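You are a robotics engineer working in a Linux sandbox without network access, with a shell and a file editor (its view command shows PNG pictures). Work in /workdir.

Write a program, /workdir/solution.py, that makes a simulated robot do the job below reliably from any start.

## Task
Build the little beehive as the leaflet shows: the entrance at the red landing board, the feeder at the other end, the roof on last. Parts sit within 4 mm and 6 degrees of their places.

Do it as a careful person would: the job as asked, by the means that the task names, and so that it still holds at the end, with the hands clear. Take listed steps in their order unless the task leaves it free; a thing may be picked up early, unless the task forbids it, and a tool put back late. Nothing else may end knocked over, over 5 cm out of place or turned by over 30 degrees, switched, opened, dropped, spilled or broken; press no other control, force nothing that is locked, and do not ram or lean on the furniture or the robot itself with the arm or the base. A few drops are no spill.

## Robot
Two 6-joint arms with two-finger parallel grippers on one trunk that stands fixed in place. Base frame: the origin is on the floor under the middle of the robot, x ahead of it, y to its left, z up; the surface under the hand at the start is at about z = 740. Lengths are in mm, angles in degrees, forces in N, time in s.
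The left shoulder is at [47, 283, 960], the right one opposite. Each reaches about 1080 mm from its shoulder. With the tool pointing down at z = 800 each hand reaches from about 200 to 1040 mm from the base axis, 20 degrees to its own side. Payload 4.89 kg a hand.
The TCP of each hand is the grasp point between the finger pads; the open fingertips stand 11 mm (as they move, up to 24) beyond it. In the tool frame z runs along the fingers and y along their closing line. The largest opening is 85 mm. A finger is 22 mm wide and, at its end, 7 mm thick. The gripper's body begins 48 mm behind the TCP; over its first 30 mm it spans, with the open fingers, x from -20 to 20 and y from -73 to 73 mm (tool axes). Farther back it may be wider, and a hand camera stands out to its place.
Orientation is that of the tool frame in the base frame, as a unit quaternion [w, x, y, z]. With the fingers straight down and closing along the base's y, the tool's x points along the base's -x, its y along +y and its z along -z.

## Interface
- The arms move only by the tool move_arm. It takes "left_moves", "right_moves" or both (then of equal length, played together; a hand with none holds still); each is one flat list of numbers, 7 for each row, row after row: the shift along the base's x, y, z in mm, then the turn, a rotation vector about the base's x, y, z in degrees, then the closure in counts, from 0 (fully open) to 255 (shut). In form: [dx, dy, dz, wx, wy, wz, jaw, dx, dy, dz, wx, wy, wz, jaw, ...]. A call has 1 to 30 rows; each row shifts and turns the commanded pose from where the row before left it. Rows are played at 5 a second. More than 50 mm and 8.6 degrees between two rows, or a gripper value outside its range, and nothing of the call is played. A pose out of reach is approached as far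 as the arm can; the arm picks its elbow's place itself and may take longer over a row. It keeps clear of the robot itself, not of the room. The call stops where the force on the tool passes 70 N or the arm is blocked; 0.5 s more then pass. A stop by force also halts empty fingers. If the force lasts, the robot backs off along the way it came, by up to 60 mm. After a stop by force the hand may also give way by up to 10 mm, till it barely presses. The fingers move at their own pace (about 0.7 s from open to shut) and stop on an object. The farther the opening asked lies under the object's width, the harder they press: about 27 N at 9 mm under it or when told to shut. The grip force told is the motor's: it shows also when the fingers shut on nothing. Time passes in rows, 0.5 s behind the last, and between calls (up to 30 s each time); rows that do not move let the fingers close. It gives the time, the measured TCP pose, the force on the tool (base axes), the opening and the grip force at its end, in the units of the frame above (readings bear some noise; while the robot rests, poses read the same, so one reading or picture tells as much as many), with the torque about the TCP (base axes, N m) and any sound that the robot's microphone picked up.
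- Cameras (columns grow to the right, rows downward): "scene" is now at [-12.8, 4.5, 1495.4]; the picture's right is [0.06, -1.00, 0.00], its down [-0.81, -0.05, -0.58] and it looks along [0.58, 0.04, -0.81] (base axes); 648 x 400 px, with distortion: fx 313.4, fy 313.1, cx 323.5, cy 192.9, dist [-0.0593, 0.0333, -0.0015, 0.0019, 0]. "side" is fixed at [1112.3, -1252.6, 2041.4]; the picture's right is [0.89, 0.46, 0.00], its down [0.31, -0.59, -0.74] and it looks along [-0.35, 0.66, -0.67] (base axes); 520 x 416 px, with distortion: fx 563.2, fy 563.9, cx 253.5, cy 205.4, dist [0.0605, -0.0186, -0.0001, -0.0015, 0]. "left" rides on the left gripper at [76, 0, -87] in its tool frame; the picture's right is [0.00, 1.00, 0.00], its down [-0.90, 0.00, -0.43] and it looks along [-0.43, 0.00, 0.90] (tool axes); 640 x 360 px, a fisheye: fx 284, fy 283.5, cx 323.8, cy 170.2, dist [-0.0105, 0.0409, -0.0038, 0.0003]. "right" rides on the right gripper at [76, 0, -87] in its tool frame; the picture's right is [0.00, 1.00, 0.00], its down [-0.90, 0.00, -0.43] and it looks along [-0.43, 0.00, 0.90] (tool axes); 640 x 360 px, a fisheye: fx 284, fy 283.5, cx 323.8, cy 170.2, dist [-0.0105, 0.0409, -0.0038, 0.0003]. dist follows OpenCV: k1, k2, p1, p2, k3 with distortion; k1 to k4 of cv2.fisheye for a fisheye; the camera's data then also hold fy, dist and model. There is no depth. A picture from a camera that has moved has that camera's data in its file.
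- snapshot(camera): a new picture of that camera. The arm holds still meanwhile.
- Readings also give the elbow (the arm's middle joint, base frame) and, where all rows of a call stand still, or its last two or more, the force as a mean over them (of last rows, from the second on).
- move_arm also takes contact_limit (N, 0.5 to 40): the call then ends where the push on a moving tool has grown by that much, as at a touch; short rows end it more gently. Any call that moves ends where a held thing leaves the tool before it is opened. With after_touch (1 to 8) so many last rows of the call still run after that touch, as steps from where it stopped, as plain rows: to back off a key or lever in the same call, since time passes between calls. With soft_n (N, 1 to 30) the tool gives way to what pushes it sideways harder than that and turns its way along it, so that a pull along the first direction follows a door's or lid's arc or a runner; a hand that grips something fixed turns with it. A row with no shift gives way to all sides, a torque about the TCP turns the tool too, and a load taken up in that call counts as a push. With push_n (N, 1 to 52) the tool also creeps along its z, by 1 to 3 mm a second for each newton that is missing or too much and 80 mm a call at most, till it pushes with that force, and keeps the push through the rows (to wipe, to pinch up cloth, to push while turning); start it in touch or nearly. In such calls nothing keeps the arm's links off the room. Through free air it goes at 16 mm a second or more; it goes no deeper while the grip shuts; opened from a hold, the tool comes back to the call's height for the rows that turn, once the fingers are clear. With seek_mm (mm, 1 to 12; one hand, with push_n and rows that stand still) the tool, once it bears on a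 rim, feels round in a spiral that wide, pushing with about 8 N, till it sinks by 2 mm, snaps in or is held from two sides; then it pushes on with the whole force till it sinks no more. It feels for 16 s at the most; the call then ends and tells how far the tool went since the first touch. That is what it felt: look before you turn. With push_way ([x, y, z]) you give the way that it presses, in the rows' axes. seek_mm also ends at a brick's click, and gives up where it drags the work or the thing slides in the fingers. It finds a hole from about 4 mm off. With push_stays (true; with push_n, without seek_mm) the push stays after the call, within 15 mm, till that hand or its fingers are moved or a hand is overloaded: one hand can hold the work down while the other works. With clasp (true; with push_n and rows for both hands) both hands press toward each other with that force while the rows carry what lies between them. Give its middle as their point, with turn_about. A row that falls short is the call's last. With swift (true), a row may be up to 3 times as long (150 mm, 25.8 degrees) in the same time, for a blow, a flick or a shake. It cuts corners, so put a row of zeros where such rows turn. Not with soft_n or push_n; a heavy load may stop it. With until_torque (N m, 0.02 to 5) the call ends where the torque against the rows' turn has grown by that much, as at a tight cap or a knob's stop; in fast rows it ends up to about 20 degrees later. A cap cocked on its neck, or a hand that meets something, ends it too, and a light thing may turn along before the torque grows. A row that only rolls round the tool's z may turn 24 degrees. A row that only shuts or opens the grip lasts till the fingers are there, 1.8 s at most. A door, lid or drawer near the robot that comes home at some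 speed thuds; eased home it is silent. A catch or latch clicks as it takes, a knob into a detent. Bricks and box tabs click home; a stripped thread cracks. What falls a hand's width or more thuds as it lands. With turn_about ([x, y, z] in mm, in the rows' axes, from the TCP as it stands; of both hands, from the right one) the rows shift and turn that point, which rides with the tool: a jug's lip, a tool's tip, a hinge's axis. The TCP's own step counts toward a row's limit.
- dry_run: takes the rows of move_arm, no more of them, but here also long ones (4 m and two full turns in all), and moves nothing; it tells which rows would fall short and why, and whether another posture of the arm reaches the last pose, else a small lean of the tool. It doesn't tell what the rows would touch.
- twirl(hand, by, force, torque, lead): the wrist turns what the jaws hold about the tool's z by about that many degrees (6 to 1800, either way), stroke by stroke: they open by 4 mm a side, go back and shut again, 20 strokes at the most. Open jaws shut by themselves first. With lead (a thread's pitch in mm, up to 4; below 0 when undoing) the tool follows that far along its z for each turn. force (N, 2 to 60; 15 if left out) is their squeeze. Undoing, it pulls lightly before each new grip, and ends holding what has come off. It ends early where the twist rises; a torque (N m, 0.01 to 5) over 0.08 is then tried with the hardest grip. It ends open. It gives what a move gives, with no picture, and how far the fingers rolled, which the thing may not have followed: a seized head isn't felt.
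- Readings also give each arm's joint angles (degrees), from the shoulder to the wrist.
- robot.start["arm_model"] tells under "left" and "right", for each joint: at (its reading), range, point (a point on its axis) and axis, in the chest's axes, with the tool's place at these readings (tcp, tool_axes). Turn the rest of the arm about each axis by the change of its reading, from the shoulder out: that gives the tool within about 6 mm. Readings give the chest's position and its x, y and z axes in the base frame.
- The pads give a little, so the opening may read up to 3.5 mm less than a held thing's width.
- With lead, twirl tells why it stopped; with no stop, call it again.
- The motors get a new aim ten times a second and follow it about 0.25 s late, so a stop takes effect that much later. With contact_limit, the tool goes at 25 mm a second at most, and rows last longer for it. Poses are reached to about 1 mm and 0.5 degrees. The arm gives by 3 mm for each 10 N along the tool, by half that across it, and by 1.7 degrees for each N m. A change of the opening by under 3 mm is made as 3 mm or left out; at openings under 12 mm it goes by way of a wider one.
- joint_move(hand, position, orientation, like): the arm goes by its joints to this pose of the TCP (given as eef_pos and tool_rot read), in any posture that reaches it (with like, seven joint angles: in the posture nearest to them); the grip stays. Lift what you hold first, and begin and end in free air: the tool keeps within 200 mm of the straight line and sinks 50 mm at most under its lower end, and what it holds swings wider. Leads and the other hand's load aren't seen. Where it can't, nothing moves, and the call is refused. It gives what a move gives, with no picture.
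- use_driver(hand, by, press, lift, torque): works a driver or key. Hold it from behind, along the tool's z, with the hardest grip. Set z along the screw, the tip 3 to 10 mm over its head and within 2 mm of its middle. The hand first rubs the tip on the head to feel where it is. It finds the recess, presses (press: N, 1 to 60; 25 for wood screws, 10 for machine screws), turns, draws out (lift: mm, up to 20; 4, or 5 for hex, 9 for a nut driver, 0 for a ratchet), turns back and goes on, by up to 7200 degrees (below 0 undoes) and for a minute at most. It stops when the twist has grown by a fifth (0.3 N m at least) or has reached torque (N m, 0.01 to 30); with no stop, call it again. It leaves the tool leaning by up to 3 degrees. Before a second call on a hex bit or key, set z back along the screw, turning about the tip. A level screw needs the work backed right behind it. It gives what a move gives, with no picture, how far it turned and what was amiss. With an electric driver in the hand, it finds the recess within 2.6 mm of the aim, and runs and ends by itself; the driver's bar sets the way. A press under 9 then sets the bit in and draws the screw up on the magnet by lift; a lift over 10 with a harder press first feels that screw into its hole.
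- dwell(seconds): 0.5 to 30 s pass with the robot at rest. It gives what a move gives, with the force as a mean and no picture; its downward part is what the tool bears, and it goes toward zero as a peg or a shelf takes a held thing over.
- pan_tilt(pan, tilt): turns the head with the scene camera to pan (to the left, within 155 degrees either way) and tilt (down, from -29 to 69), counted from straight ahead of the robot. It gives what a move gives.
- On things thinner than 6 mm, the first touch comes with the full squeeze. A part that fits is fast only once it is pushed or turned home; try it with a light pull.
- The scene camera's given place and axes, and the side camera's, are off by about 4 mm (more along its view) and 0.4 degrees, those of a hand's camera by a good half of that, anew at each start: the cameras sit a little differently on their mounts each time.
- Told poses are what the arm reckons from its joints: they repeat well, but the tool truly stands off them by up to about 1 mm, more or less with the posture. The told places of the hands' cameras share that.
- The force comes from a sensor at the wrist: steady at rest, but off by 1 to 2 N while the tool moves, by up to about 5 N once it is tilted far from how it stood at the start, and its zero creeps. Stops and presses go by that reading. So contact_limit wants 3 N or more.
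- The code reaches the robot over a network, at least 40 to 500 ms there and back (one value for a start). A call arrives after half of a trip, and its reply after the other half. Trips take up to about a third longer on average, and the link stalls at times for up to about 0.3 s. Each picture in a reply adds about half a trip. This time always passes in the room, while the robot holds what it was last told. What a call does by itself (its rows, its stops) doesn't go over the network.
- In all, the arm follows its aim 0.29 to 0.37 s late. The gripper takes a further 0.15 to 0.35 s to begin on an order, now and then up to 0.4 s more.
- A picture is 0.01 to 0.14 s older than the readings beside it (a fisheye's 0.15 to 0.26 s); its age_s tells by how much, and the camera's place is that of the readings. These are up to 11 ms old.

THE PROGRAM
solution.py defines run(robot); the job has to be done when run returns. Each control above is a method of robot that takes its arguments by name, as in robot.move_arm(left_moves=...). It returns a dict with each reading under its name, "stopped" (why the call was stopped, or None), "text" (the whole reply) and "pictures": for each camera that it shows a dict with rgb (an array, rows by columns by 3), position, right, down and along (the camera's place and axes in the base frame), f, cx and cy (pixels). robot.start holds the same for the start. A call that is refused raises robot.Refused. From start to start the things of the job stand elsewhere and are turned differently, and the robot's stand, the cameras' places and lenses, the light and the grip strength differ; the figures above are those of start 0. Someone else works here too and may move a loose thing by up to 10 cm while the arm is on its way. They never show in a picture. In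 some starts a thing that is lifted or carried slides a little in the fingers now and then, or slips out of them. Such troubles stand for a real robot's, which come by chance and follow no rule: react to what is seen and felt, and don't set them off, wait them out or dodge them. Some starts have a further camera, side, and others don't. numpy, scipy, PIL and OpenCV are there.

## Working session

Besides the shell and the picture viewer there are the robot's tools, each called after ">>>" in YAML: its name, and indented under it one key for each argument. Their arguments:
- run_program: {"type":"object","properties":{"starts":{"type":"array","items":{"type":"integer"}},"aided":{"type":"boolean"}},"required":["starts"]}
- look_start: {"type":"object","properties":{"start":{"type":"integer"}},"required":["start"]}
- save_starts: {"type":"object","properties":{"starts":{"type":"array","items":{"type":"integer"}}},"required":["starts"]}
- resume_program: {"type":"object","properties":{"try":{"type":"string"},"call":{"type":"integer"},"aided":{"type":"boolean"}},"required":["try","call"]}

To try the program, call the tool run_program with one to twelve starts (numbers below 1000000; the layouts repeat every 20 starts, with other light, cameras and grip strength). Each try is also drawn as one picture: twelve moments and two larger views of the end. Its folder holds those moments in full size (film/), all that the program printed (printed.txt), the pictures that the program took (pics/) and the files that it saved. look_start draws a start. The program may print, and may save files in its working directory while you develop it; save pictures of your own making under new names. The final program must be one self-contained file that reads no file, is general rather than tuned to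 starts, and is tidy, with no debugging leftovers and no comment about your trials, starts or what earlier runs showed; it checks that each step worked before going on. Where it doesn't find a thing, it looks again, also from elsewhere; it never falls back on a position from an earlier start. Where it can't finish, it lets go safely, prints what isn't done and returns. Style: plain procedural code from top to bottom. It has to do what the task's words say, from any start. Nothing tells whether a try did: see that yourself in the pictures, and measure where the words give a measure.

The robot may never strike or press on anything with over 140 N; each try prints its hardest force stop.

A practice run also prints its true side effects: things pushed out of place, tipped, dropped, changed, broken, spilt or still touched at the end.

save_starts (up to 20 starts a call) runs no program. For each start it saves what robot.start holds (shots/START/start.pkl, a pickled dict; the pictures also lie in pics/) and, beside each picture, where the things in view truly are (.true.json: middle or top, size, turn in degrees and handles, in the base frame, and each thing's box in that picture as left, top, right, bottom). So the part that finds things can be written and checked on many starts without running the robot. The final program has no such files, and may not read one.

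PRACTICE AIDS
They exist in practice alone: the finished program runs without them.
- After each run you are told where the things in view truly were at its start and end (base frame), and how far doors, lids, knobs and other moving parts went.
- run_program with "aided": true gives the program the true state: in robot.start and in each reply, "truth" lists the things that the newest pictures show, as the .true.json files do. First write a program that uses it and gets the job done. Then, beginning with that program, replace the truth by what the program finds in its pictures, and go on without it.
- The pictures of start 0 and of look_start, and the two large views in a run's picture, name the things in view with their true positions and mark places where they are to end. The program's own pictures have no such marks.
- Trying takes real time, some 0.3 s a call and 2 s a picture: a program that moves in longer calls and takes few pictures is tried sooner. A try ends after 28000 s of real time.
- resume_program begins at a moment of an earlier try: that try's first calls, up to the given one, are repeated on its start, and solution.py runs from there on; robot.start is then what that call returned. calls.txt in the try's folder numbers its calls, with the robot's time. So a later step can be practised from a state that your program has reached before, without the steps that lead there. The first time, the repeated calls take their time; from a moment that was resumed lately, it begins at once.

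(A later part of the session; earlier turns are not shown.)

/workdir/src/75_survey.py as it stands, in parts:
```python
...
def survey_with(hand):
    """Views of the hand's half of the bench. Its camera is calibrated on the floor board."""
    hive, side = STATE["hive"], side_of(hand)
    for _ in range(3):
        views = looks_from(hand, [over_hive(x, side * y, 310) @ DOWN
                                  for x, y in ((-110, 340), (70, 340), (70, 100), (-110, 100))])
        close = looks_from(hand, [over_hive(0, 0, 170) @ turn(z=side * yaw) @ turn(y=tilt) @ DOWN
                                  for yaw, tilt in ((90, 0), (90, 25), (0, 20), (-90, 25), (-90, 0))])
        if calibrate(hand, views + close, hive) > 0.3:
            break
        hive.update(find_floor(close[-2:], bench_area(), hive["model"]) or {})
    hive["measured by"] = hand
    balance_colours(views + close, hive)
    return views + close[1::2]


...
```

```bash
cd /workdir && sed -i 's/if calibrate(hand, views + close, hive) > 0.3:/if calibrate(hand, views + close, hive) > 0.4:/' src/75_survey.py && dev/build.sh && cp solution.py dev/solution_038.py && rm -rf dev/src_038 && cp -r src dev/src_038 && python3 -m pyflakes solution.py 2>&1 | head; diff dev/solution_037.py solution.py
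```

```text
1841 solution.py
python3.13: No module named pyflakes
494c494
< def calibrate(hand, views, thing):
---
> def fit_mount(hand, views, thing):
511a512,525
> def calibrate(hand, views, thing):
>     """Fits the mount and the thing's pose from several first guesses, since one may end on the wrong edges, and keeps
>     the best. Gives the support in the view that suits it least."""
>     results = []
>     for x, y in product((0, -6, 6), repeat=2):
>         MOUNT[hand], trial = shift(x, y), dict(thing)
>         fit(trial, views, (8, 8, 3, 0.01, 0.01, 1.5))
>         fit_mount(hand, views, trial)
>         supports = [fit(dict(trial), [view], (0.5, 0.5, 0.5, 0, 0, 0.2), search=False).mean() for view in views]
>         results.append((supports, MOUNT[hand], upright(trial["pose"])))
>     supports, MOUNT[hand], thing["pose"] = max(results, key=lambda result: sum(result[0]))
>     return min(supports, default=0)
> 
> 
1317,1321c1331
<         MOUNT[hand] = np.eye(4)
<         fit(hive, views + close, (8, 8, 3, 0.01, 0.01, 1.5))
<         calibrate(hand, views + close, hive)
<         hive.update({"pose": upright(hive["pose"]), "measured by": hand})
<         if all(fit(dict(hive), [view], (0.5, 0.5, 0.5, 0, 0, 0.2)).mean() > 0.3 for view in close):
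---
>         if calibrate(hand, views + close, hive) > 0.4:
1323a1334
>     hive["measured by"] = hand
```

>>> run_program:
  starts: [298,280,281,285]

```text
start 298: the program ran to its end; ended at 1154 s after 435 calls; force stops 0; side effects: none; picture: runs/038_start298/film.png
truly, at the start (base frame, mm): grooved post middle [370.0, 80.0, 810.0], turned -90.0 degrees; grooved post middle [370.0, 22.0, 810.0], turned -90.0 degrees; grooved post middle [370.0, -36.0, 810.0], turned -90.0 degrees; grooved post middle [370.0, -94.0, 810.0], turned -90.0 degrees; notched side wall middle [652.0, 268.0, 803.0], turned -90.0 degrees; notched side wall middle [610.0, 268.0, 803.0], turned -90.0 degrees; plain end wall middle [568.0, 338.0, 803.0], turned -90.0 degrees; entrance wall middle [563.0, 198.0, 803.0], turned -90.0 degrees; entrance slide middle [370.0, -136.0, 781.0], turned 0.0 degrees; syrup feeder middle [602.0, -275.0, 799.0], turned -90.0 degrees; comb frame middle [602.0, -311.0, 800.0], turned -90.0 degrees; comb frame middle [602.0, -347.0, 800.0], turned -90.0 degrees; comb frame middle [602.0, -383.0, 800.0], turned -90.0 degrees; comb frame middle [602.0, -419.0, 800.0], turned -90.0 degrees; comb frame middle [602.0, -455.0, 800.0], turned -90.0 degrees; crown board middle [418.0, -412.0, 752.0], turned -88.0 degrees
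truly, at the end (base frame, mm): grooved post middle [468.0, -158.0, 815.0], turned -180.0 degrees; grooved post middle [468.0, 78.0, 815.0], turned 90.0 degrees; grooved post middle [602.0, 78.0, 815.0], turned 0.0 degrees; grooved post middle [602.0, -158.0, 815.0], turned -91.0 degrees; notched side wall middle [468.0, -39.0, 819.0], turned -90.0 degrees; notched side wall middle [602.0, -39.0, 819.0], turned 90.0 degrees; plain end wall middle [535.0, 78.0, 819.0], turned 0.0 degrees; entrance wall middle [535.0, -162.0, 819.0], turned 0.0 degrees; entrance slide middle [535.0, -174.0, 787.0], turned 0.0 degrees; syrup feeder middle [535.0, 52.0, 827.0], turned 90.0 degrees; comb frame middle [536.0, -129.0, 828.0], turned -90.0 degrees; comb frame middle [536.0, -93.0, 828.0], turned -90.0 degrees; comb frame middle [536.0, -57.0, 828.0], turned -90.0 degrees; comb frame middle [536.0, -21.0, 828.0], turned -90.0 degrees; comb frame middle [535.0, 15.0, 828.0], turned -90.0 degrees; crown board middle [536.0, -40.0, 886.0], turned -90.0 degrees
The hive is built.

start 280: the program ran to its end; ended at 1074 s after 452 calls; force stops 0; side effects: none; picture: runs/038_start280/film.png
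truly, at the start (base frame, mm): grooved post middle [370.0, 130.0, 810.0], turned -90.0 degrees; grooved post middle [370.0, 72.0, 810.0], turned -90.0 degrees; grooved post middle [370.0, 14.0, 810.0], turned -90.0 degrees; grooved post middle [370.0, -44.0, 810.0], turned -90.0 degrees; notched side wall middle [652.0, 318.0, 803.0], turned -90.0 degrees; notched side wall middle [610.0, 318.0, 803.0], turned -90.0 degrees; plain end wall middle [568.0, 388.0, 803.0], turned -90.0 degrees; entrance wall middle [563.0, 248.0, 803.0], turned -90.0 degrees; entrance slide middle [662.0, 104.0, 747.0], turned -134.0 degrees; syrup feeder middle [602.0, -225.0, 799.0], turned -90.0 degrees; comb frame middle [602.0, -261.0, 800.0], turned -90.0 degrees; comb frame middle [602.0, -297.0, 800.0], turned -90.0 degrees; comb frame middle [602.0, -333.0, 800.0], turned -90.0 degrees; comb frame middle [602.0, -369.0, 800.0], turned -90.0 degrees; comb frame middle [602.0, -405.0, 800.0], turned -90.0 degrees; crown board middle [406.0, -357.0, 752.0], turned -89.0 degrees
truly, at the end (base frame, mm): grooved post middle [602.0, -108.0, 816.0], turned -92.0 degrees; grooved post middle [602.0, 129.0, 815.0], turned 0.0 degrees; grooved post middle [468.0, 129.0, 815.0], turned 90.0 degrees; grooved post middle [468.0, -108.0, 815.0], turned -178.0 degrees; notched side wall middle [468.0, 11.0, 819.0], turned 90.0 degrees; notched side wall middle [602.0, 11.0, 819.0], turned -90.0 degrees; plain end wall middle [535.0, 128.0, 819.0], turned 0.0 degrees; entrance wall middle [535.0, -112.0, 819.0], turned 0.0 degrees; entrance slide middle [535.0, -123.0, 787.0], turned 0.0 degrees; syrup feeder middle [535.0, 101.0, 827.0], turned 90.0 degrees; comb frame middle [535.0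, 65.0, 828.0], turned -90.0 degrees; comb frame middle [535.0, -43.0, 828.0], turned -90.0 degrees; comb frame middle [535.0, -7.0, 828.0], turned -90.0 degrees; comb frame middle [535.0, 29.0, 828.0], turned -90.0 degrees; comb frame middle [535.0, -79.0, 828.0], turned -90.0 degrees; crown board middle [536.0, 11.0, 886.0], turned -90.0 degrees
The hive is built.

start 281: the program ran to its end; ended at 1253 s after 477 calls; force stops 0; side effects: none; picture: runs/038_start281/film.png
truly, at the start (base frame, mm): grooved post middle [370.0, 80.0, 810.0], turned -90.0 degrees; grooved post middle [370.0, 22.0, 810.0], turned -90.0 degrees; grooved post middle [370.0, -36.0, 810.0], turned -90.0 degrees; grooved post middle [369.0, -94.0, 810.0], turned -91.0 degrees; notched side wall middle [652.0, 268.0, 803.0], turned -90.0 degrees; notched side wall middle [610.0, 268.0, 803.0], turned -90.0 degrees; plain end wall middle [568.0, 338.0, 803.0], turned -90.0 degrees; entrance wall middle [563.0, 198.0, 803.0], turned -90.0 degrees; entrance slide middle [403.0, -99.0, 759.0], turned -89.0 degrees; syrup feeder middle [602.0, -275.0, 799.0], turned -90.0 degrees; comb frame middle [602.0, -311.0, 800.0], turned -90.0 degrees; comb frame middle [602.0, -347.0, 800.0], turned -90.0 degrees; comb frame middle [602.0, -383.0, 800.0], turned -90.0 degrees; comb frame middle [602.0, -419.0, 800.0], turned -90.0 degrees; comb frame middle [602.0, -455.0, 800.0], turned -90.0 degrees; crown board middle [394.0, -401.0, 752.0], turned -93.0 degrees
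truly, at the end (base frame, mm): grooved post middle [602.0, -158.0, 815.0], turned -90.0 degrees; grooved post middle [602.0, 78.0, 815.0], turned -2.0 degrees; grooved post middle [468.0, 78.0, 815.0], turned 90.0 degrees; grooved post middle [468.0, -158.0, 815.0], turned -179.0 degrees; notched side wall middle [468.0, -40.0, 819.0], turned -90.0 degrees; notched side wall middle [601.0, -40.0, 819.0], turned 90.0 degrees; plain end wall middle [534.0, 78.0, 819.0], turned 0.0 degrees; entrance wall middle [534.0, -162.0, 819.0], turned 0.0 degrees; entrance slide middle [535.0, -174.0, 787.0], turned 0.0 degrees; syrup feeder middle [534.0, 50.0, 827.0], turned 90.0 degrees; comb frame middle [535.0, 14.0, 828.0], turned -90.0 degrees; comb frame middle [535.0, -22.0, 828.0], turned -90.0 degrees; comb frame middle [535.0, -94.0, 828.0], turned -90.0 degrees; comb frame middle [535.0, -58.0, 828.0], turned -90.0 degrees; comb frame middle [535.0, -130.0, 828.0], turned -90.0 degrees; crown board middle [535.0, -40.0, 886.0], turned -90.0 degrees
The hive is built.

start 285: the program ran to its end; ended at 982 s after 426 calls; force stops 0; side effects: none; picture: runs/038_start285/film.png
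truly, at the start (base frame, mm): grooved post middle [370.0, 130.0, 810.0], turned -90.0 degrees; grooved post middle [370.0, 72.0, 810.0], turned -90.0 degrees; grooved post middle [370.0, 14.0, 810.0], turned -90.0 degrees; grooved post middle [370.0, -44.0, 810.0], turned -90.0 degrees; notched side wall middle [652.0, 318.0, 803.0], turned -90.0 degrees; notched side wall middle [610.0, 318.0, 803.0], turned -90.0 degrees; plain end wall middle [568.0, 388.0, 803.0], turned -90.0 degrees; entrance wall middle [563.0, 248.0, 803.0], turned -90.0 degrees; entrance slide middle [370.0, -86.0, 781.0], turned 0.0 degrees; syrup feeder middle [602.0, -225.0, 799.0], turned -90.0 degrees; comb frame middle [602.0, -261.0, 800.0], turned -90.0 degrees; comb frame middle [602.0, -297.0, 800.0], turned -90.0 degrees; comb frame middle [602.0, -333.0, 800.0], turned -90.0 degrees; comb frame middle [602.0, -369.0, 800.0], turned -90.0 degrees; comb frame middle [602.0, -405.0, 800.0], turned -90.0 degrees; crown board middle [406.0, -321.0, 752.0], turned -95.0 degrees
truly, at the end (base frame, mm): grooved post middle [602.0, -108.0, 815.0], turned -91.0 degrees; grooved post middle [468.0, 128.0, 815.0], turned 90.0 degrees; grooved post middle [602.0, 128.0, 815.0], turned 0.0 degrees; grooved post middle [468.0, -108.0, 815.0], turned 180.0 degrees; notched side wall middle [468.0, 11.0, 819.0], turned -90.0 degrees; notched side wall middle [603.0, 11.0, 819.0], turned -90.0 degrees; plain end wall middle [534.0, 128.0, 819.0], turned 0.0 degrees; entrance wall middle [535.0, -113.0, 819.0], turned 0.0 degrees; entrance slide middle [535.0, -124.0, 787.0], turned 0.0 degrees; syrup feeder middle [535.0, 101.0, 827.0], turned 90.0 degrees; comb frame middle [535.0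, 65.0, 828.0], turned -90.0 degrees; comb frame middle [535.0, -43.0, 828.0], turned -90.0 degrees; comb frame middle [535.0, -7.0, 828.0], turned -90.0 degrees; comb frame middle [536.0, 29.0, 828.0], turned -90.0 degrees; comb frame middle [536.0, -79.0, 828.0], turned -90.0 degrees; crown board middle [535.0, 11.0, 886.0], turned -90.0 degrees
The hive is built.
```

>>> run_program:
  starts: [282,283,286,289,291,292,294,296]

```text
start 282: the program ran to its end; ended at 1180 s after 465 calls; force stops 0; side effects: none; picture: runs/039_start282/film.png
truly, at the start (base frame, mm): grooved post middle [320.0, 30.0, 810.0], turned -90.0 degrees; grooved post middle [320.0, -28.0, 810.0], turned -90.0 degrees; grooved post middle [320.0, -86.0, 810.0], turned -90.0 degrees; grooved post middle [320.0, -144.0, 810.0], turned -90.0 degrees; notched side wall middle [602.0, 218.0, 803.0], turned -90.0 degrees; notched side wall middle [560.0, 218.0, 803.0], turned -90.0 degrees; plain end wall middle [518.0, 288.0, 803.0], turned -90.0 degrees; entrance wall middle [513.0, 148.0, 803.0], turned -90.0 degrees; entrance slide middle [635.0, -254.0, 747.0], turned -11.0 degrees; syrup feeder middle [667.0, -406.0, 787.0], turned -167.0 degrees; comb frame middle [552.0, -361.0, 800.0], turned -90.0 degrees; comb frame middle [552.0, -397.0, 800.0], turned -90.0 degrees; comb frame middle [552.0, -433.0, 800.0], turned -90.0 degrees; comb frame middle [552.0, -469.0, 800.0], turned -90.0 degrees; comb frame middle [552.0, -505.0, 800.0], turned -90.0 degrees; crown board middle [348.0, -441.0, 752.0], turned -87.0 degrees
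truly, at the end (base frame, mm): grooved post middle [552.0, -208.0, 815.0], turned -91.0 degrees; grooved post middle [552.0, 28.0, 815.0], turned 0.0 degrees; grooved post middle [418.0, 28.0, 815.0], turned 90.0 degrees; grooved post middle [418.0, -208.0, 815.0], turned -179.0 degrees; notched side wall middle [418.0, -89.0, 819.0], turned -90.0 degrees; notched side wall middle [551.0, -89.0, 819.0], turned -90.0 degrees; plain end wall middle [484.0, 28.0, 819.0], turned 0.0 degrees; entrance wall middle [485.0, -212.0, 819.0], turned 0.0 degrees; entrance slide middle [485.0, -224.0, 787.0], turned 0.0 degrees; syrup feeder middle [485.0, 2.0, 827.0], turned 90.0 degrees; comb frame middle [485.0, -179.0, 828.0], turned -90.0 degrees; comb frame middle [485.0, -142.0, 828.0], turned -90.0 degrees; comb frame middle [485.0, -107.0, 828.0], turned -90.0 degrees; comb frame middle [485.0, -71.0, 828.0], turned -90.0 degrees; comb frame middle [484.0, -35.0, 828.0], turned -90.0 degrees; crown board middle [485.0, -89.0, 886.0], turned -90.0 degrees
The hive is built.

start 283: the program ran to its end; ended at 1308 s after 507 calls; force stops 0; side effects: none; picture: runs/039_start283/film.png
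truly, at the start (base frame, mm): grooved post middle [270.0, 130.0, 810.0], turned -90.0 degrees; grooved post middle [270.0, 72.0, 810.0], turned -90.0 degrees; grooved post middle [270.0, 14.0, 810.0], turned -90.0 degrees; grooved post middle [270.0, -44.0, 810.0], turned -90.0 degrees; notched side wall middle [552.0, 318.0, 803.0], turned -90.0 degrees; notched side wall middle [510.0, 318.0, 803.0], turned -90.0 degrees; plain end wall middle [468.0, 388.0, 803.0], turned -90.0 degrees; entrance wall middle [463.0, 248.0, 803.0], turned -90.0 degrees; entrance slide middle [270.0, -86.0, 781.0], turned 0.0 degrees; syrup feeder middle [502.0, -225.0, 799.0], turned -90.0 degrees; comb frame middle [502.0, -261.0, 800.0], turned -90.0 degrees; comb frame middle [502.0, -297.0, 800.0], turned -90.0 degrees; comb frame middle [502.0, -333.0, 800.0], turned -90.0 degrees; comb frame middle [502.0, -369.0, 800.0], turned -90.0 degrees; comb frame middle [502.0, -405.0, 800.0], turned -90.0 degrees; crown board middle [295.0, -348.0, 752.0], turned -93.0 degrees
truly, at the end (base frame, mm): grooved post middle [502.0, -108.0, 815.0], turned -91.0 degrees; grooved post middle [369.0, 128.0, 815.0], turned 90.0 degrees; grooved post middle [503.0, 128.0, 815.0], turned 0.0 degrees; grooved post middle [368.0, -108.0, 815.0], turned -180.0 degrees; notched side wall middle [368.0, 11.0, 819.0], turned -90.0 degrees; notched side wall middle [503.0, 11.0, 819.0], turned -90.0 degrees; plain end wall middle [435.0, 128.0, 819.0], turned 0.0 degrees; entrance wall middle [435.0, -113.0, 819.0], turned -1.0 degrees; entrance slide middle [434.0, -124.0, 787.0], turned -1.0 degrees; syrup feeder middle [435.0, 100.0, 827.0], turned 90.0 degrees; comb frame middle [435.0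, -79.0, 828.0], turned -90.0 degrees; comb frame middle [436.0, 29.0, 828.0], turned -90.0 degrees; comb frame middle [436.0, -43.0, 828.0], turned -90.0 degrees; comb frame middle [436.0, -7.0, 828.0], turned -90.0 degrees; comb frame middle [436.0, 65.0, 828.0], turned -90.0 degrees; crown board middle [436.0, 11.0, 886.0], turned -90.0 degrees
The hive is built.

start 286: the program ran to its end; ended at 1192 s after 427 calls; force stops 0; side effects: none; picture: runs/039_start286/film.png
truly, at the start (base frame, mm): grooved post middle [320.0, 130.0, 810.0], turned -90.0 degrees; grooved post middle [320.0, 72.0, 810.0], turned -90.0 degrees; grooved post middle [320.0, 14.0, 810.0], turned -90.0 degrees; grooved post middle [320.0, -44.0, 810.0], turned -90.0 degrees; notched side wall middle [602.0, 318.0, 803.0], turned -90.0 degrees; notched side wall middle [560.0, 318.0, 803.0], turned -90.0 degrees; plain end wall middle [518.0, 388.0, 803.0], turned -90.0 degrees; entrance wall middle [513.0, 248.0, 803.0], turned -90.0 degrees; entrance slide middle [320.0, -86.0, 781.0], turned 0.0 degrees; syrup feeder middle [552.0, -225.0, 799.0], turned -90.0 degrees; comb frame middle [552.0, -261.0, 800.0], turned -90.0 degrees; comb frame middle [552.0, -297.0, 800.0], turned -90.0 degrees; comb frame middle [552.0, -333.0, 800.0], turned -90.0 degrees; comb frame middle [552.0, -369.0, 800.0], turned -90.0 degrees; comb frame middle [552.0, -405.0, 800.0], turned -90.0 degrees; crown board middle [355.0, -329.0, 752.0], turned -84.0 degrees
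truly, at the end (base frame, mm): grooved post middle [552.0, -108.0, 815.0], turned -90.0 degrees; grooved post middle [552.0, 128.0, 815.0], turned 2.0 degrees; grooved post middle [418.0, 127.0, 815.0], turned 90.0 degrees; grooved post middle [418.0, -109.0, 815.0], turned 180.0 degrees; notched side wall middle [418.0, 10.0, 819.0], turned -90.0 degrees; notched side wall middle [552.0, 10.0, 819.0], turned -90.0 degrees; plain end wall middle [485.0, 127.0, 819.0], turned 0.0 degrees; entrance wall middle [485.0, -113.0, 819.0], turned 0.0 degrees; entrance slide middle [485.0, -124.0, 787.0], turned 0.0 degrees; syrup feeder middle [486.0, 99.0, 827.0], turned 90.0 degrees; comb frame middle [484.0, -81.0, 828.0], turned -90.0 degrees; comb frame middle [486.0, -44.0, 828.0], turned -90.0 degrees; comb frame middle [486.0, -8.0, 828.0], turned -90.0 degrees; comb frame middle [486.0, 28.0, 828.0], turned -90.0 degrees; comb frame middle [486.0, 63.0, 828.0], turned -90.0 degrees; crown board middle [485.0, 10.0, 886.0], turned -90.0 degrees
The hive is built.

start 289: the program ran to its end; ended at 1111 s after 480 calls; force stops 0; side effects: none; picture: runs/039_start289/film.png
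truly, at the start (base frame, mm): grooved post middle [470.0, 130.0, 810.0], turned -90.0 degrees; grooved post middle [470.0, 72.0, 810.0], turned -90.0 degrees; grooved post middle [470.0, 14.0, 810.0], turned -90.0 degrees; grooved post middle [470.0, -44.0, 810.0], turned -90.0 degrees; notched side wall middle [752.0, 318.0, 803.0], turned -90.0 degrees; notched side wall middle [710.0, 318.0, 803.0], turned -90.0 degrees; plain end wall middle [668.0, 388.0, 803.0], turned -90.0 degrees; entrance wall middle [663.0, 248.0, 803.0], turned -90.0 degrees; entrance slide middle [499.0, 203.0, 747.0], turned 143.0 degrees; syrup feeder middle [702.0, -225.0, 799.0], turned -90.0 degrees; comb frame middle [702.0, -261.0, 800.0], turned -90.0 degrees; comb frame middle [702.0, -297.0, 800.0], turned -90.0 degrees; comb frame middle [702.0, -333.0, 800.0], turned -90.0 degrees; comb frame middle [702.0, -369.0, 800.0], turned -90.0 degrees; comb frame middle [702.0, -405.0, 800.0], turned -90.0 degrees; crown board middle [531.0, -383.0, 752.0], turned -91.0 degrees
truly, at the end (base frame, mm): grooved post middle [568.0, -108.0, 815.0], turned 180.0 degrees; grooved post middle [568.0, 128.0, 815.0], turned 90.0 degrees; grooved post middle [703.0, 128.0, 815.0], turned 0.0 degrees; grooved post middle [702.0, -108.0, 815.0], turned -89.0 degrees; notched side wall middle [568.0, 11.0, 819.0], turned 90.0 degrees; notched side wall middle [703.0, 11.0, 819.0], turned -90.0 degrees; plain end wall middle [635.0, 128.0, 819.0], turned 0.0 degrees; entrance wall middle [635.0, -113.0, 819.0], turned 0.0 degrees; entrance slide middle [636.0, -125.0, 787.0], turned 0.0 degrees; syrup feeder middle [635.0, 102.0, 827.0], turned 90.0 degrees; comb frame middle [635.0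, 29.0, 828.0], turned -90.0 degrees; comb frame middle [635.0, -43.0, 828.0], turned -90.0 degrees; comb frame middle [635.0, -7.0, 828.0], turned -90.0 degrees; comb frame middle [636.0, 65.0, 828.0], turned -90.0 degrees; comb frame middle [635.0, -79.0, 828.0], turned -90.0 degrees; crown board middle [636.0, 11.0, 886.0], turned -90.0 degrees
The hive is built.

start 291: the program ran to its end; ended at 1079 s after 454 calls; force stops 0; side effects: none; picture: runs/039_start291/film.png
truly, at the start (base frame, mm): grooved post middle [270.0, 230.0, 810.0], turned -90.0 degrees; grooved post middle [270.0, 172.0, 810.0], turned -90.0 degrees; grooved post middle [270.0, 114.0, 810.0], turned -90.0 degrees; grooved post middle [270.0, 56.0, 810.0], turned -90.0 degrees; notched side wall middle [552.0, 418.0, 803.0], turned -90.0 degrees; notched side wall middle [510.0, 418.0, 803.0], turned -90.0 degrees; plain end wall middle [468.0, 488.0, 803.0], turned -90.0 degrees; entrance wall middle [463.0, 348.0, 803.0], turned -90.0 degrees; entrance slide middle [591.0, 128.0, 747.0], turned -178.0 degrees; syrup feeder middle [502.0, -125.0, 799.0], turned -90.0 degrees; comb frame middle [502.0, -161.0, 800.0], turned -90.0 degrees; comb frame middle [502.0, -197.0, 800.0], turned -90.0 degrees; comb frame middle [502.0, -233.0, 800.0], turned -90.0 degrees; comb frame middle [502.0, -269.0, 800.0], turned -90.0 degrees; comb frame middle [502.0, -305.0, 800.0], turned -90.0 degrees; crown board middle [300.0, -245.0, 752.0], turned -84.0 degrees
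truly, at the end (base frame, mm): grooved post middle [502.0, -7.0, 816.0], turned -90.0 degrees; grooved post middle [368.0, 228.0, 815.0], turned 90.0 degrees; grooved post middle [368.0, -8.0, 815.0], turned -179.0 degrees; grooved post middle [502.0, 228.0, 816.0], turned 0.0 degrees; notched side wall middle [368.0, 111.0, 819.0], turned 90.0 degrees; notched side wall middle [502.0, 111.0, 819.0], turned -90.0 degrees; plain end wall middle [435.0, 228.0, 819.0], turned 0.0 degrees; entrance wall middle [434.0, -12.0, 819.0], turned 0.0 degrees; entrance slide middle [435.0, -24.0, 787.0], turned 0.0 degrees; syrup feeder middle [435.0, 201.0, 827.0], turned 90.0 degrees; comb frame middle [434.0, 21.0, 828.0], turned -90.0 degrees; comb frame middle [435.0, 57.0, 828.0], turned -90.0 degrees; comb frame middle [436.0, 93.0, 828.0], turned -90.0 degrees; comb frame middle [435.0, 129.0, 828.0], turned -90.0 degrees; comb frame middle [434.0, 165.0, 828.0], turned -90.0 degrees; crown board middle [435.0, 112.0, 886.0], turned -90.0 degrees
The hive is built.

start 292: the program ran to its end; ended at 1080 s after 461 calls; force stops 0; side effects: none; picture: runs/039_start292/film.png
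truly, at the start (base frame, mm): grooved post middle [270.0, 130.0, 810.0], turned -90.0 degrees; grooved post middle [270.0, 72.0, 810.0], turned -90.0 degrees; grooved post middle [270.0, 14.0, 810.0], turned -90.0 degrees; grooved post middle [270.0, -44.0, 810.0], turned -90.0 degrees; notched side wall middle [552.0, 318.0, 803.0], turned -90.0 degrees; notched side wall middle [510.0, 318.0, 803.0], turned -90.0 degrees; plain end wall middle [468.0, 388.0, 803.0], turned -90.0 degrees; entrance wall middle [463.0, 248.0, 803.0], turned -90.0 degrees; entrance slide middle [566.0, -63.0, 747.0], turned -82.0 degrees; syrup feeder middle [502.0, -225.0, 799.0], turned -90.0 degrees; comb frame middle [502.0, -261.0, 800.0], turned -90.0 degrees; comb frame middle [502.0, -297.0, 800.0], turned -90.0 degrees; comb frame middle [502.0, -333.0, 800.0], turned -90.0 degrees; comb frame middle [502.0, -369.0, 800.0], turned -90.0 degrees; comb frame middle [502.0, -405.0, 800.0], turned -90.0 degrees; crown board middle [312.0, -391.0, 752.0], turned -97.0 degrees
truly, at the end (base frame, mm): grooved post middle [502.0, -109.0, 815.0], turned -90.0 degrees; grooved post middle [368.0, 127.0, 815.0], turned 90.0 degrees; grooved post middle [502.0, 128.0, 815.0], turned 1.0 degrees; grooved post middle [368.0, -109.0, 815.0], turned 180.0 degrees; notched side wall middle [368.0, 9.0, 819.0], turned 90.0 degrees; notched side wall middle [502.0, 9.0, 819.0], turned 90.0 degrees; plain end wall middle [435.0, 127.0, 819.0], turned 0.0 degrees; entrance wall middle [435.0, -114.0, 819.0], turned 0.0 degrees; entrance slide middle [435.0, -125.0, 787.0], turned 0.0 degrees; syrup feeder middle [436.0, 98.0, 827.0], turned 90.0 degrees; comb frame middle [435.0, -81.0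, 828.0], turned -90.0 degrees; comb frame middle [436.0, -45.0, 828.0], turned -90.0 degrees; comb frame middle [436.0, -9.0, 828.0], turned -90.0 degrees; comb frame middle [435.0, 28.0, 828.0], turned -90.0 degrees; comb frame middle [435.0, 63.0, 828.0], turned -90.0 degrees; crown board middle [435.0, 9.0, 886.0], turned -90.0 degrees
The hive is built.

start 294: the program ran to its end; ended at 1306 s after 452 calls; force stops 0; side effects: none; picture: runs/039_start294/film.png
truly, at the start (base frame, mm): grooved post middle [470.0, 130.0, 810.0], turned -90.0 degrees; grooved post middle [470.0, 72.0, 810.0], turned -90.0 degrees; grooved post middle [470.0, 14.0, 810.0], turned -90.0 degrees; grooved post middle [470.0, -44.0, 810.0], turned -90.0 degrees; notched side wall middle [752.0, 318.0, 803.0], turned -90.0 degrees; notched side wall middle [710.0, 318.0, 803.0], turned -90.0 degrees; plain end wall middle [668.0, 388.0, 803.0], turned -90.0 degrees; entrance wall middle [663.0, 248.0, 803.0], turned -90.0 degrees; entrance slide middle [519.0, -35.0, 747.0], turned 90.0 degrees; syrup feeder middle [702.0, -225.0, 799.0], turned -90.0 degrees; comb frame middle [702.0, -261.0, 800.0], turned -90.0 degrees; comb frame middle [702.0, -297.0, 800.0], turned -90.0 degrees; comb frame middle [702.0, -333.0, 800.0], turned -90.0 degrees; comb frame middle [702.0, -369.0, 800.0], turned -90.0 degrees; comb frame middle [702.0, -405.0, 800.0], turned -90.0 degrees; crown board middle [498.0, -343.0, 752.0], turned -93.0 degrees
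truly, at the end (base frame, mm): grooved post middle [702.0, -108.0, 816.0], turned -91.0 degrees; grooved post middle [568.0, 128.0, 815.0], turned 90.0 degrees; grooved post middle [702.0, 128.0, 815.0], turned 0.0 degrees; grooved post middle [568.0, -108.0, 816.0], turned 178.0 degrees; notched side wall middle [568.0, 11.0, 819.0], turned -90.0 degrees; notched side wall middle [702.0, 11.0, 819.0], turned -90.0 degrees; plain end wall middle [634.0, 128.0, 819.0], turned 0.0 degrees; entrance wall middle [635.0, -113.0, 819.0], turned 0.0 degrees; entrance slide middle [635.0, -124.0, 787.0], turned 0.0 degrees; syrup feeder middle [635.0, 101.0, 827.0], turned 90.0 degrees; comb frame middle [635.0, -79.0, 828.0], turned -90.0 degrees; comb frame middle [636.0, 30.0, 828.0], turned -90.0 degrees; comb frame middle [635.0, -43.0, 828.0], turned -90.0 degrees; comb frame middle [635.0, -7.0, 828.0], turned -90.0 degrees; comb frame middle [635.0, 66.0, 828.0], turned -90.0 degrees; crown board middle [635.0, 11.0, 886.0], turned -90.0 degrees
The hive is built.

start 296: the program ran to its end; ended at 1035 s after 426 calls; force stops 0; side effects: none; picture: runs/039_start296/film.png
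truly, at the start (base frame, mm): grooved post middle [370.0, 130.0, 810.0], turned -90.0 degrees; grooved post middle [370.0, 72.0, 810.0], turned -90.0 degrees; grooved post middle [370.0, 14.0, 810.0], turned -90.0 degrees; grooved post middle [370.0, -44.0, 810.0], turned -90.0 degrees; notched side wall middle [652.0, 318.0, 803.0], turned -90.0 degrees; notched side wall middle [610.0, 318.0, 803.0], turned -90.0 degrees; plain end wall middle [568.0, 388.0, 803.0], turned -90.0 degrees; entrance wall middle [563.0, 248.0, 803.0], turned -90.0 degrees; entrance slide middle [370.0, -86.0, 781.0], turned 0.0 degrees; syrup feeder middle [602.0, -225.0, 799.0], turned -90.0 degrees; comb frame middle [602.0, -261.0, 800.0], turned -90.0 degrees; comb frame middle [602.0, -297.0, 800.0], turned -90.0 degrees; comb frame middle [602.0, -333.0, 800.0], turned -90.0 degrees; comb frame middle [602.0, -369.0, 800.0], turned -90.0 degrees; comb frame middle [602.0, -405.0, 800.0], turned -90.0 degrees; crown board middle [403.0, -330.0, 752.0], turned -94.0 degrees
truly, at the end (base frame, mm): grooved post middle [602.0, -108.0, 815.0], turned -91.0 degrees; grooved post middle [468.0, 128.0, 815.0], turned 91.0 degrees; grooved post middle [602.0, 128.0, 815.0], turned 0.0 degrees; grooved post middle [468.0, -108.0, 815.0], turned 179.0 degrees; notched side wall middle [468.0, 10.0, 819.0], turned -90.0 degrees; notched side wall middle [603.0, 10.0, 819.0], turned -90.0 degrees; plain end wall middle [535.0, 128.0, 819.0], turned 0.0 degrees; entrance wall middle [535.0, -113.0, 819.0], turned 0.0 degrees; entrance slide middle [535.0, -125.0, 787.0], turned 0.0 degrees; syrup feeder middle [535.0, 101.0, 827.0], turned 90.0 degrees; comb frame middle [536.0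, -80.0, 828.0], turned -90.0 degrees; comb frame middle [535.0, -44.0, 828.0], turned -90.0 degrees; comb frame middle [536.0, -8.0, 828.0], turned -90.0 degrees; comb frame middle [536.0, 29.0, 828.0], turned -90.0 degrees; comb frame middle [535.0, 65.0, 828.0], turned -90.0 degrees; crown board middle [535.0, 10.0, 886.0], turned -90.0 degrees
The hive is built.
```

```bash
cd /workdir && ls runs | tail -14; cat dev/sheet.py
```

```text
037_start277
037_start278
038_start280
038_start281
038_start285
038_start298
039_start282
039_start283
039_start286
039_start289
039_start291
039_start292
039_start294
039_start296
import sys,glob,os
from PIL import Image, ImageDraw
run,a,b,out=sys.argv[1],int(sys.argv[2]),int(sys.argv[3]),sys.argv[4]
w=int(sys.argv[5]) if len(sys.argv)>5 else 192
fs=sorted(glob.glob(f'runs/{run}/pics/*.png'),key=lambda f:int(os.path.basename(f).split('_')[0]))
fs=[f for f in fs if a<=int(os.path.basename(f).split('_')[0])<=b]
n=1920//w; h=w*9//16
W=Image.new('RGB',(w*n,h*((len(fs)+n-1)//n)),'white')
for i,f in enumerate(fs):
    im=Image.open(f).convert('RGB').resize((w,h),Image.LANCZOS)
    d=ImageDraw.Draw(im); d.rectangle((0,0,60,11),fill='black'); d.text((1,0),os.path.basename(f)[:-4],fill='yellow')
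    W.paste(im,((i%n)*w,(i//n)*h))
W.save(out); print(len(fs),W.size)
```

```bash
cd /workdir && cat > dev/t90.py <<'EOF'
import glob, os
from PIL import Image, ImageDraw
runs = sorted(glob.glob('runs/038_*')) + sorted(glob.glob('runs/039_*'))
print(Image.open(runs[0] + '/film.png').size, os.listdir(runs[0]), sorted(os.listdir(runs[0] + '/film')))
W = Image.new('RGB', (640 * 3, 400 * 4), 'white')
for i, r in enumerate(runs):
    im = Image.open(r + '/film.png').convert('RGB').crop((0, 600, 640, 1000))
    d = ImageDraw.Draw(im); d.rectangle((0, 388, 100, 400), fill='black'); d.text((1, 388), r[5:], fill='yellow')
    W.paste(im, (i % 3 * 640, i // 3 * 400))
W.save('dev/m1.png')
W = Image.new('RGB', (240 * 8, 135 * 12), 'white')
for i, r in enumerate(runs):
    fs = sorted(glob.glob(r + '/pics/*.png'), key=lambda f: int(os.path.basename(f).split('_')[0]))
    for j, f in enumerate(fs[-11:-3]):
        im = Image.open(f).convert('RGB').resize((240, 135), Image.LANCZOS)
        d = ImageDraw.Draw(im); d.rectangle((0, 0, 90, 11), fill='black'); d.text((1, 0), r[-3:] + ' ' + os.path.basename(f)[:-4], fill='yellow')
        W.paste(im, (j * 240, i * 135))
W.save('dev/m2.png')
EOF
python3 dev/t90.py; for r in runs/038_* runs/039_*; do echo $r $(ls $r/pics/*.png | wc -l) "$(cat $r/printed.txt | tr '\n' '|')"; done; head -30 runs/039_start283/calls.txt | cut -c1-200
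```

```text
(1280, 1000) ['film', 'calls.txt', 'solution.py', 'printed.txt', 'pics', 'film.png'] ['00_0s.png', '01_28s.png', '02_72s.png', '03_129s.png', '04_188s.png', '05_238s.png', '06_346s.png', '07_431s.png', '08_606s.png', '09_752s.png', '10_977s.png', '11_1074s.png']
runs/038_start280 121 The hive is built.|
runs/038_start281 131 The hive is built.|
runs/038_start285 116 The hive is built.|
runs/038_start298 120 The hive is built.|
runs/039_start282 127 The hive is built.|
runs/039_start283 144 The hive is built.|
runs/039_start286 116 The hive is built.|
runs/039_start289 133 The hive is built.|
runs/039_start291 121 The hive is built.|
runs/039_start292 123 The hive is built.|
runs/039_start294 121 The hive is built.|
runs/039_start296 116 The hive is built.|
1 1.1 s move_arm
2 4.6 s move_arm
3 7.7 s move_arm
4 10.9 s move_arm
5 11.1 s snapshot
6 13.8 s move_arm
7 13.9 s snapshot
8 17.0 s move_arm
9 17.0 s snapshot
10 19.8 s move_arm
11 19.8 s snapshot
12 25.4 s move_arm
13 25.4 s snapshot
14 28.1 s move_arm
15 28.2 s snapshot
16 32.8 s move_arm
17 32.8 s snapshot
18 37.4 s move_arm
19 37.4 s snapshot
20 40.2 s move_arm
21 40.2 s snapshot
22 50.5 s move_arm
23 53.8 s move_arm
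24 53.9 s snapshot
25 56.6 s move_arm
26 56.6 s snapshot
27 59.7 s move_arm
28 59.8 s snapshot
29 62.5 s move_arm
30 62.5 s snapshot
```

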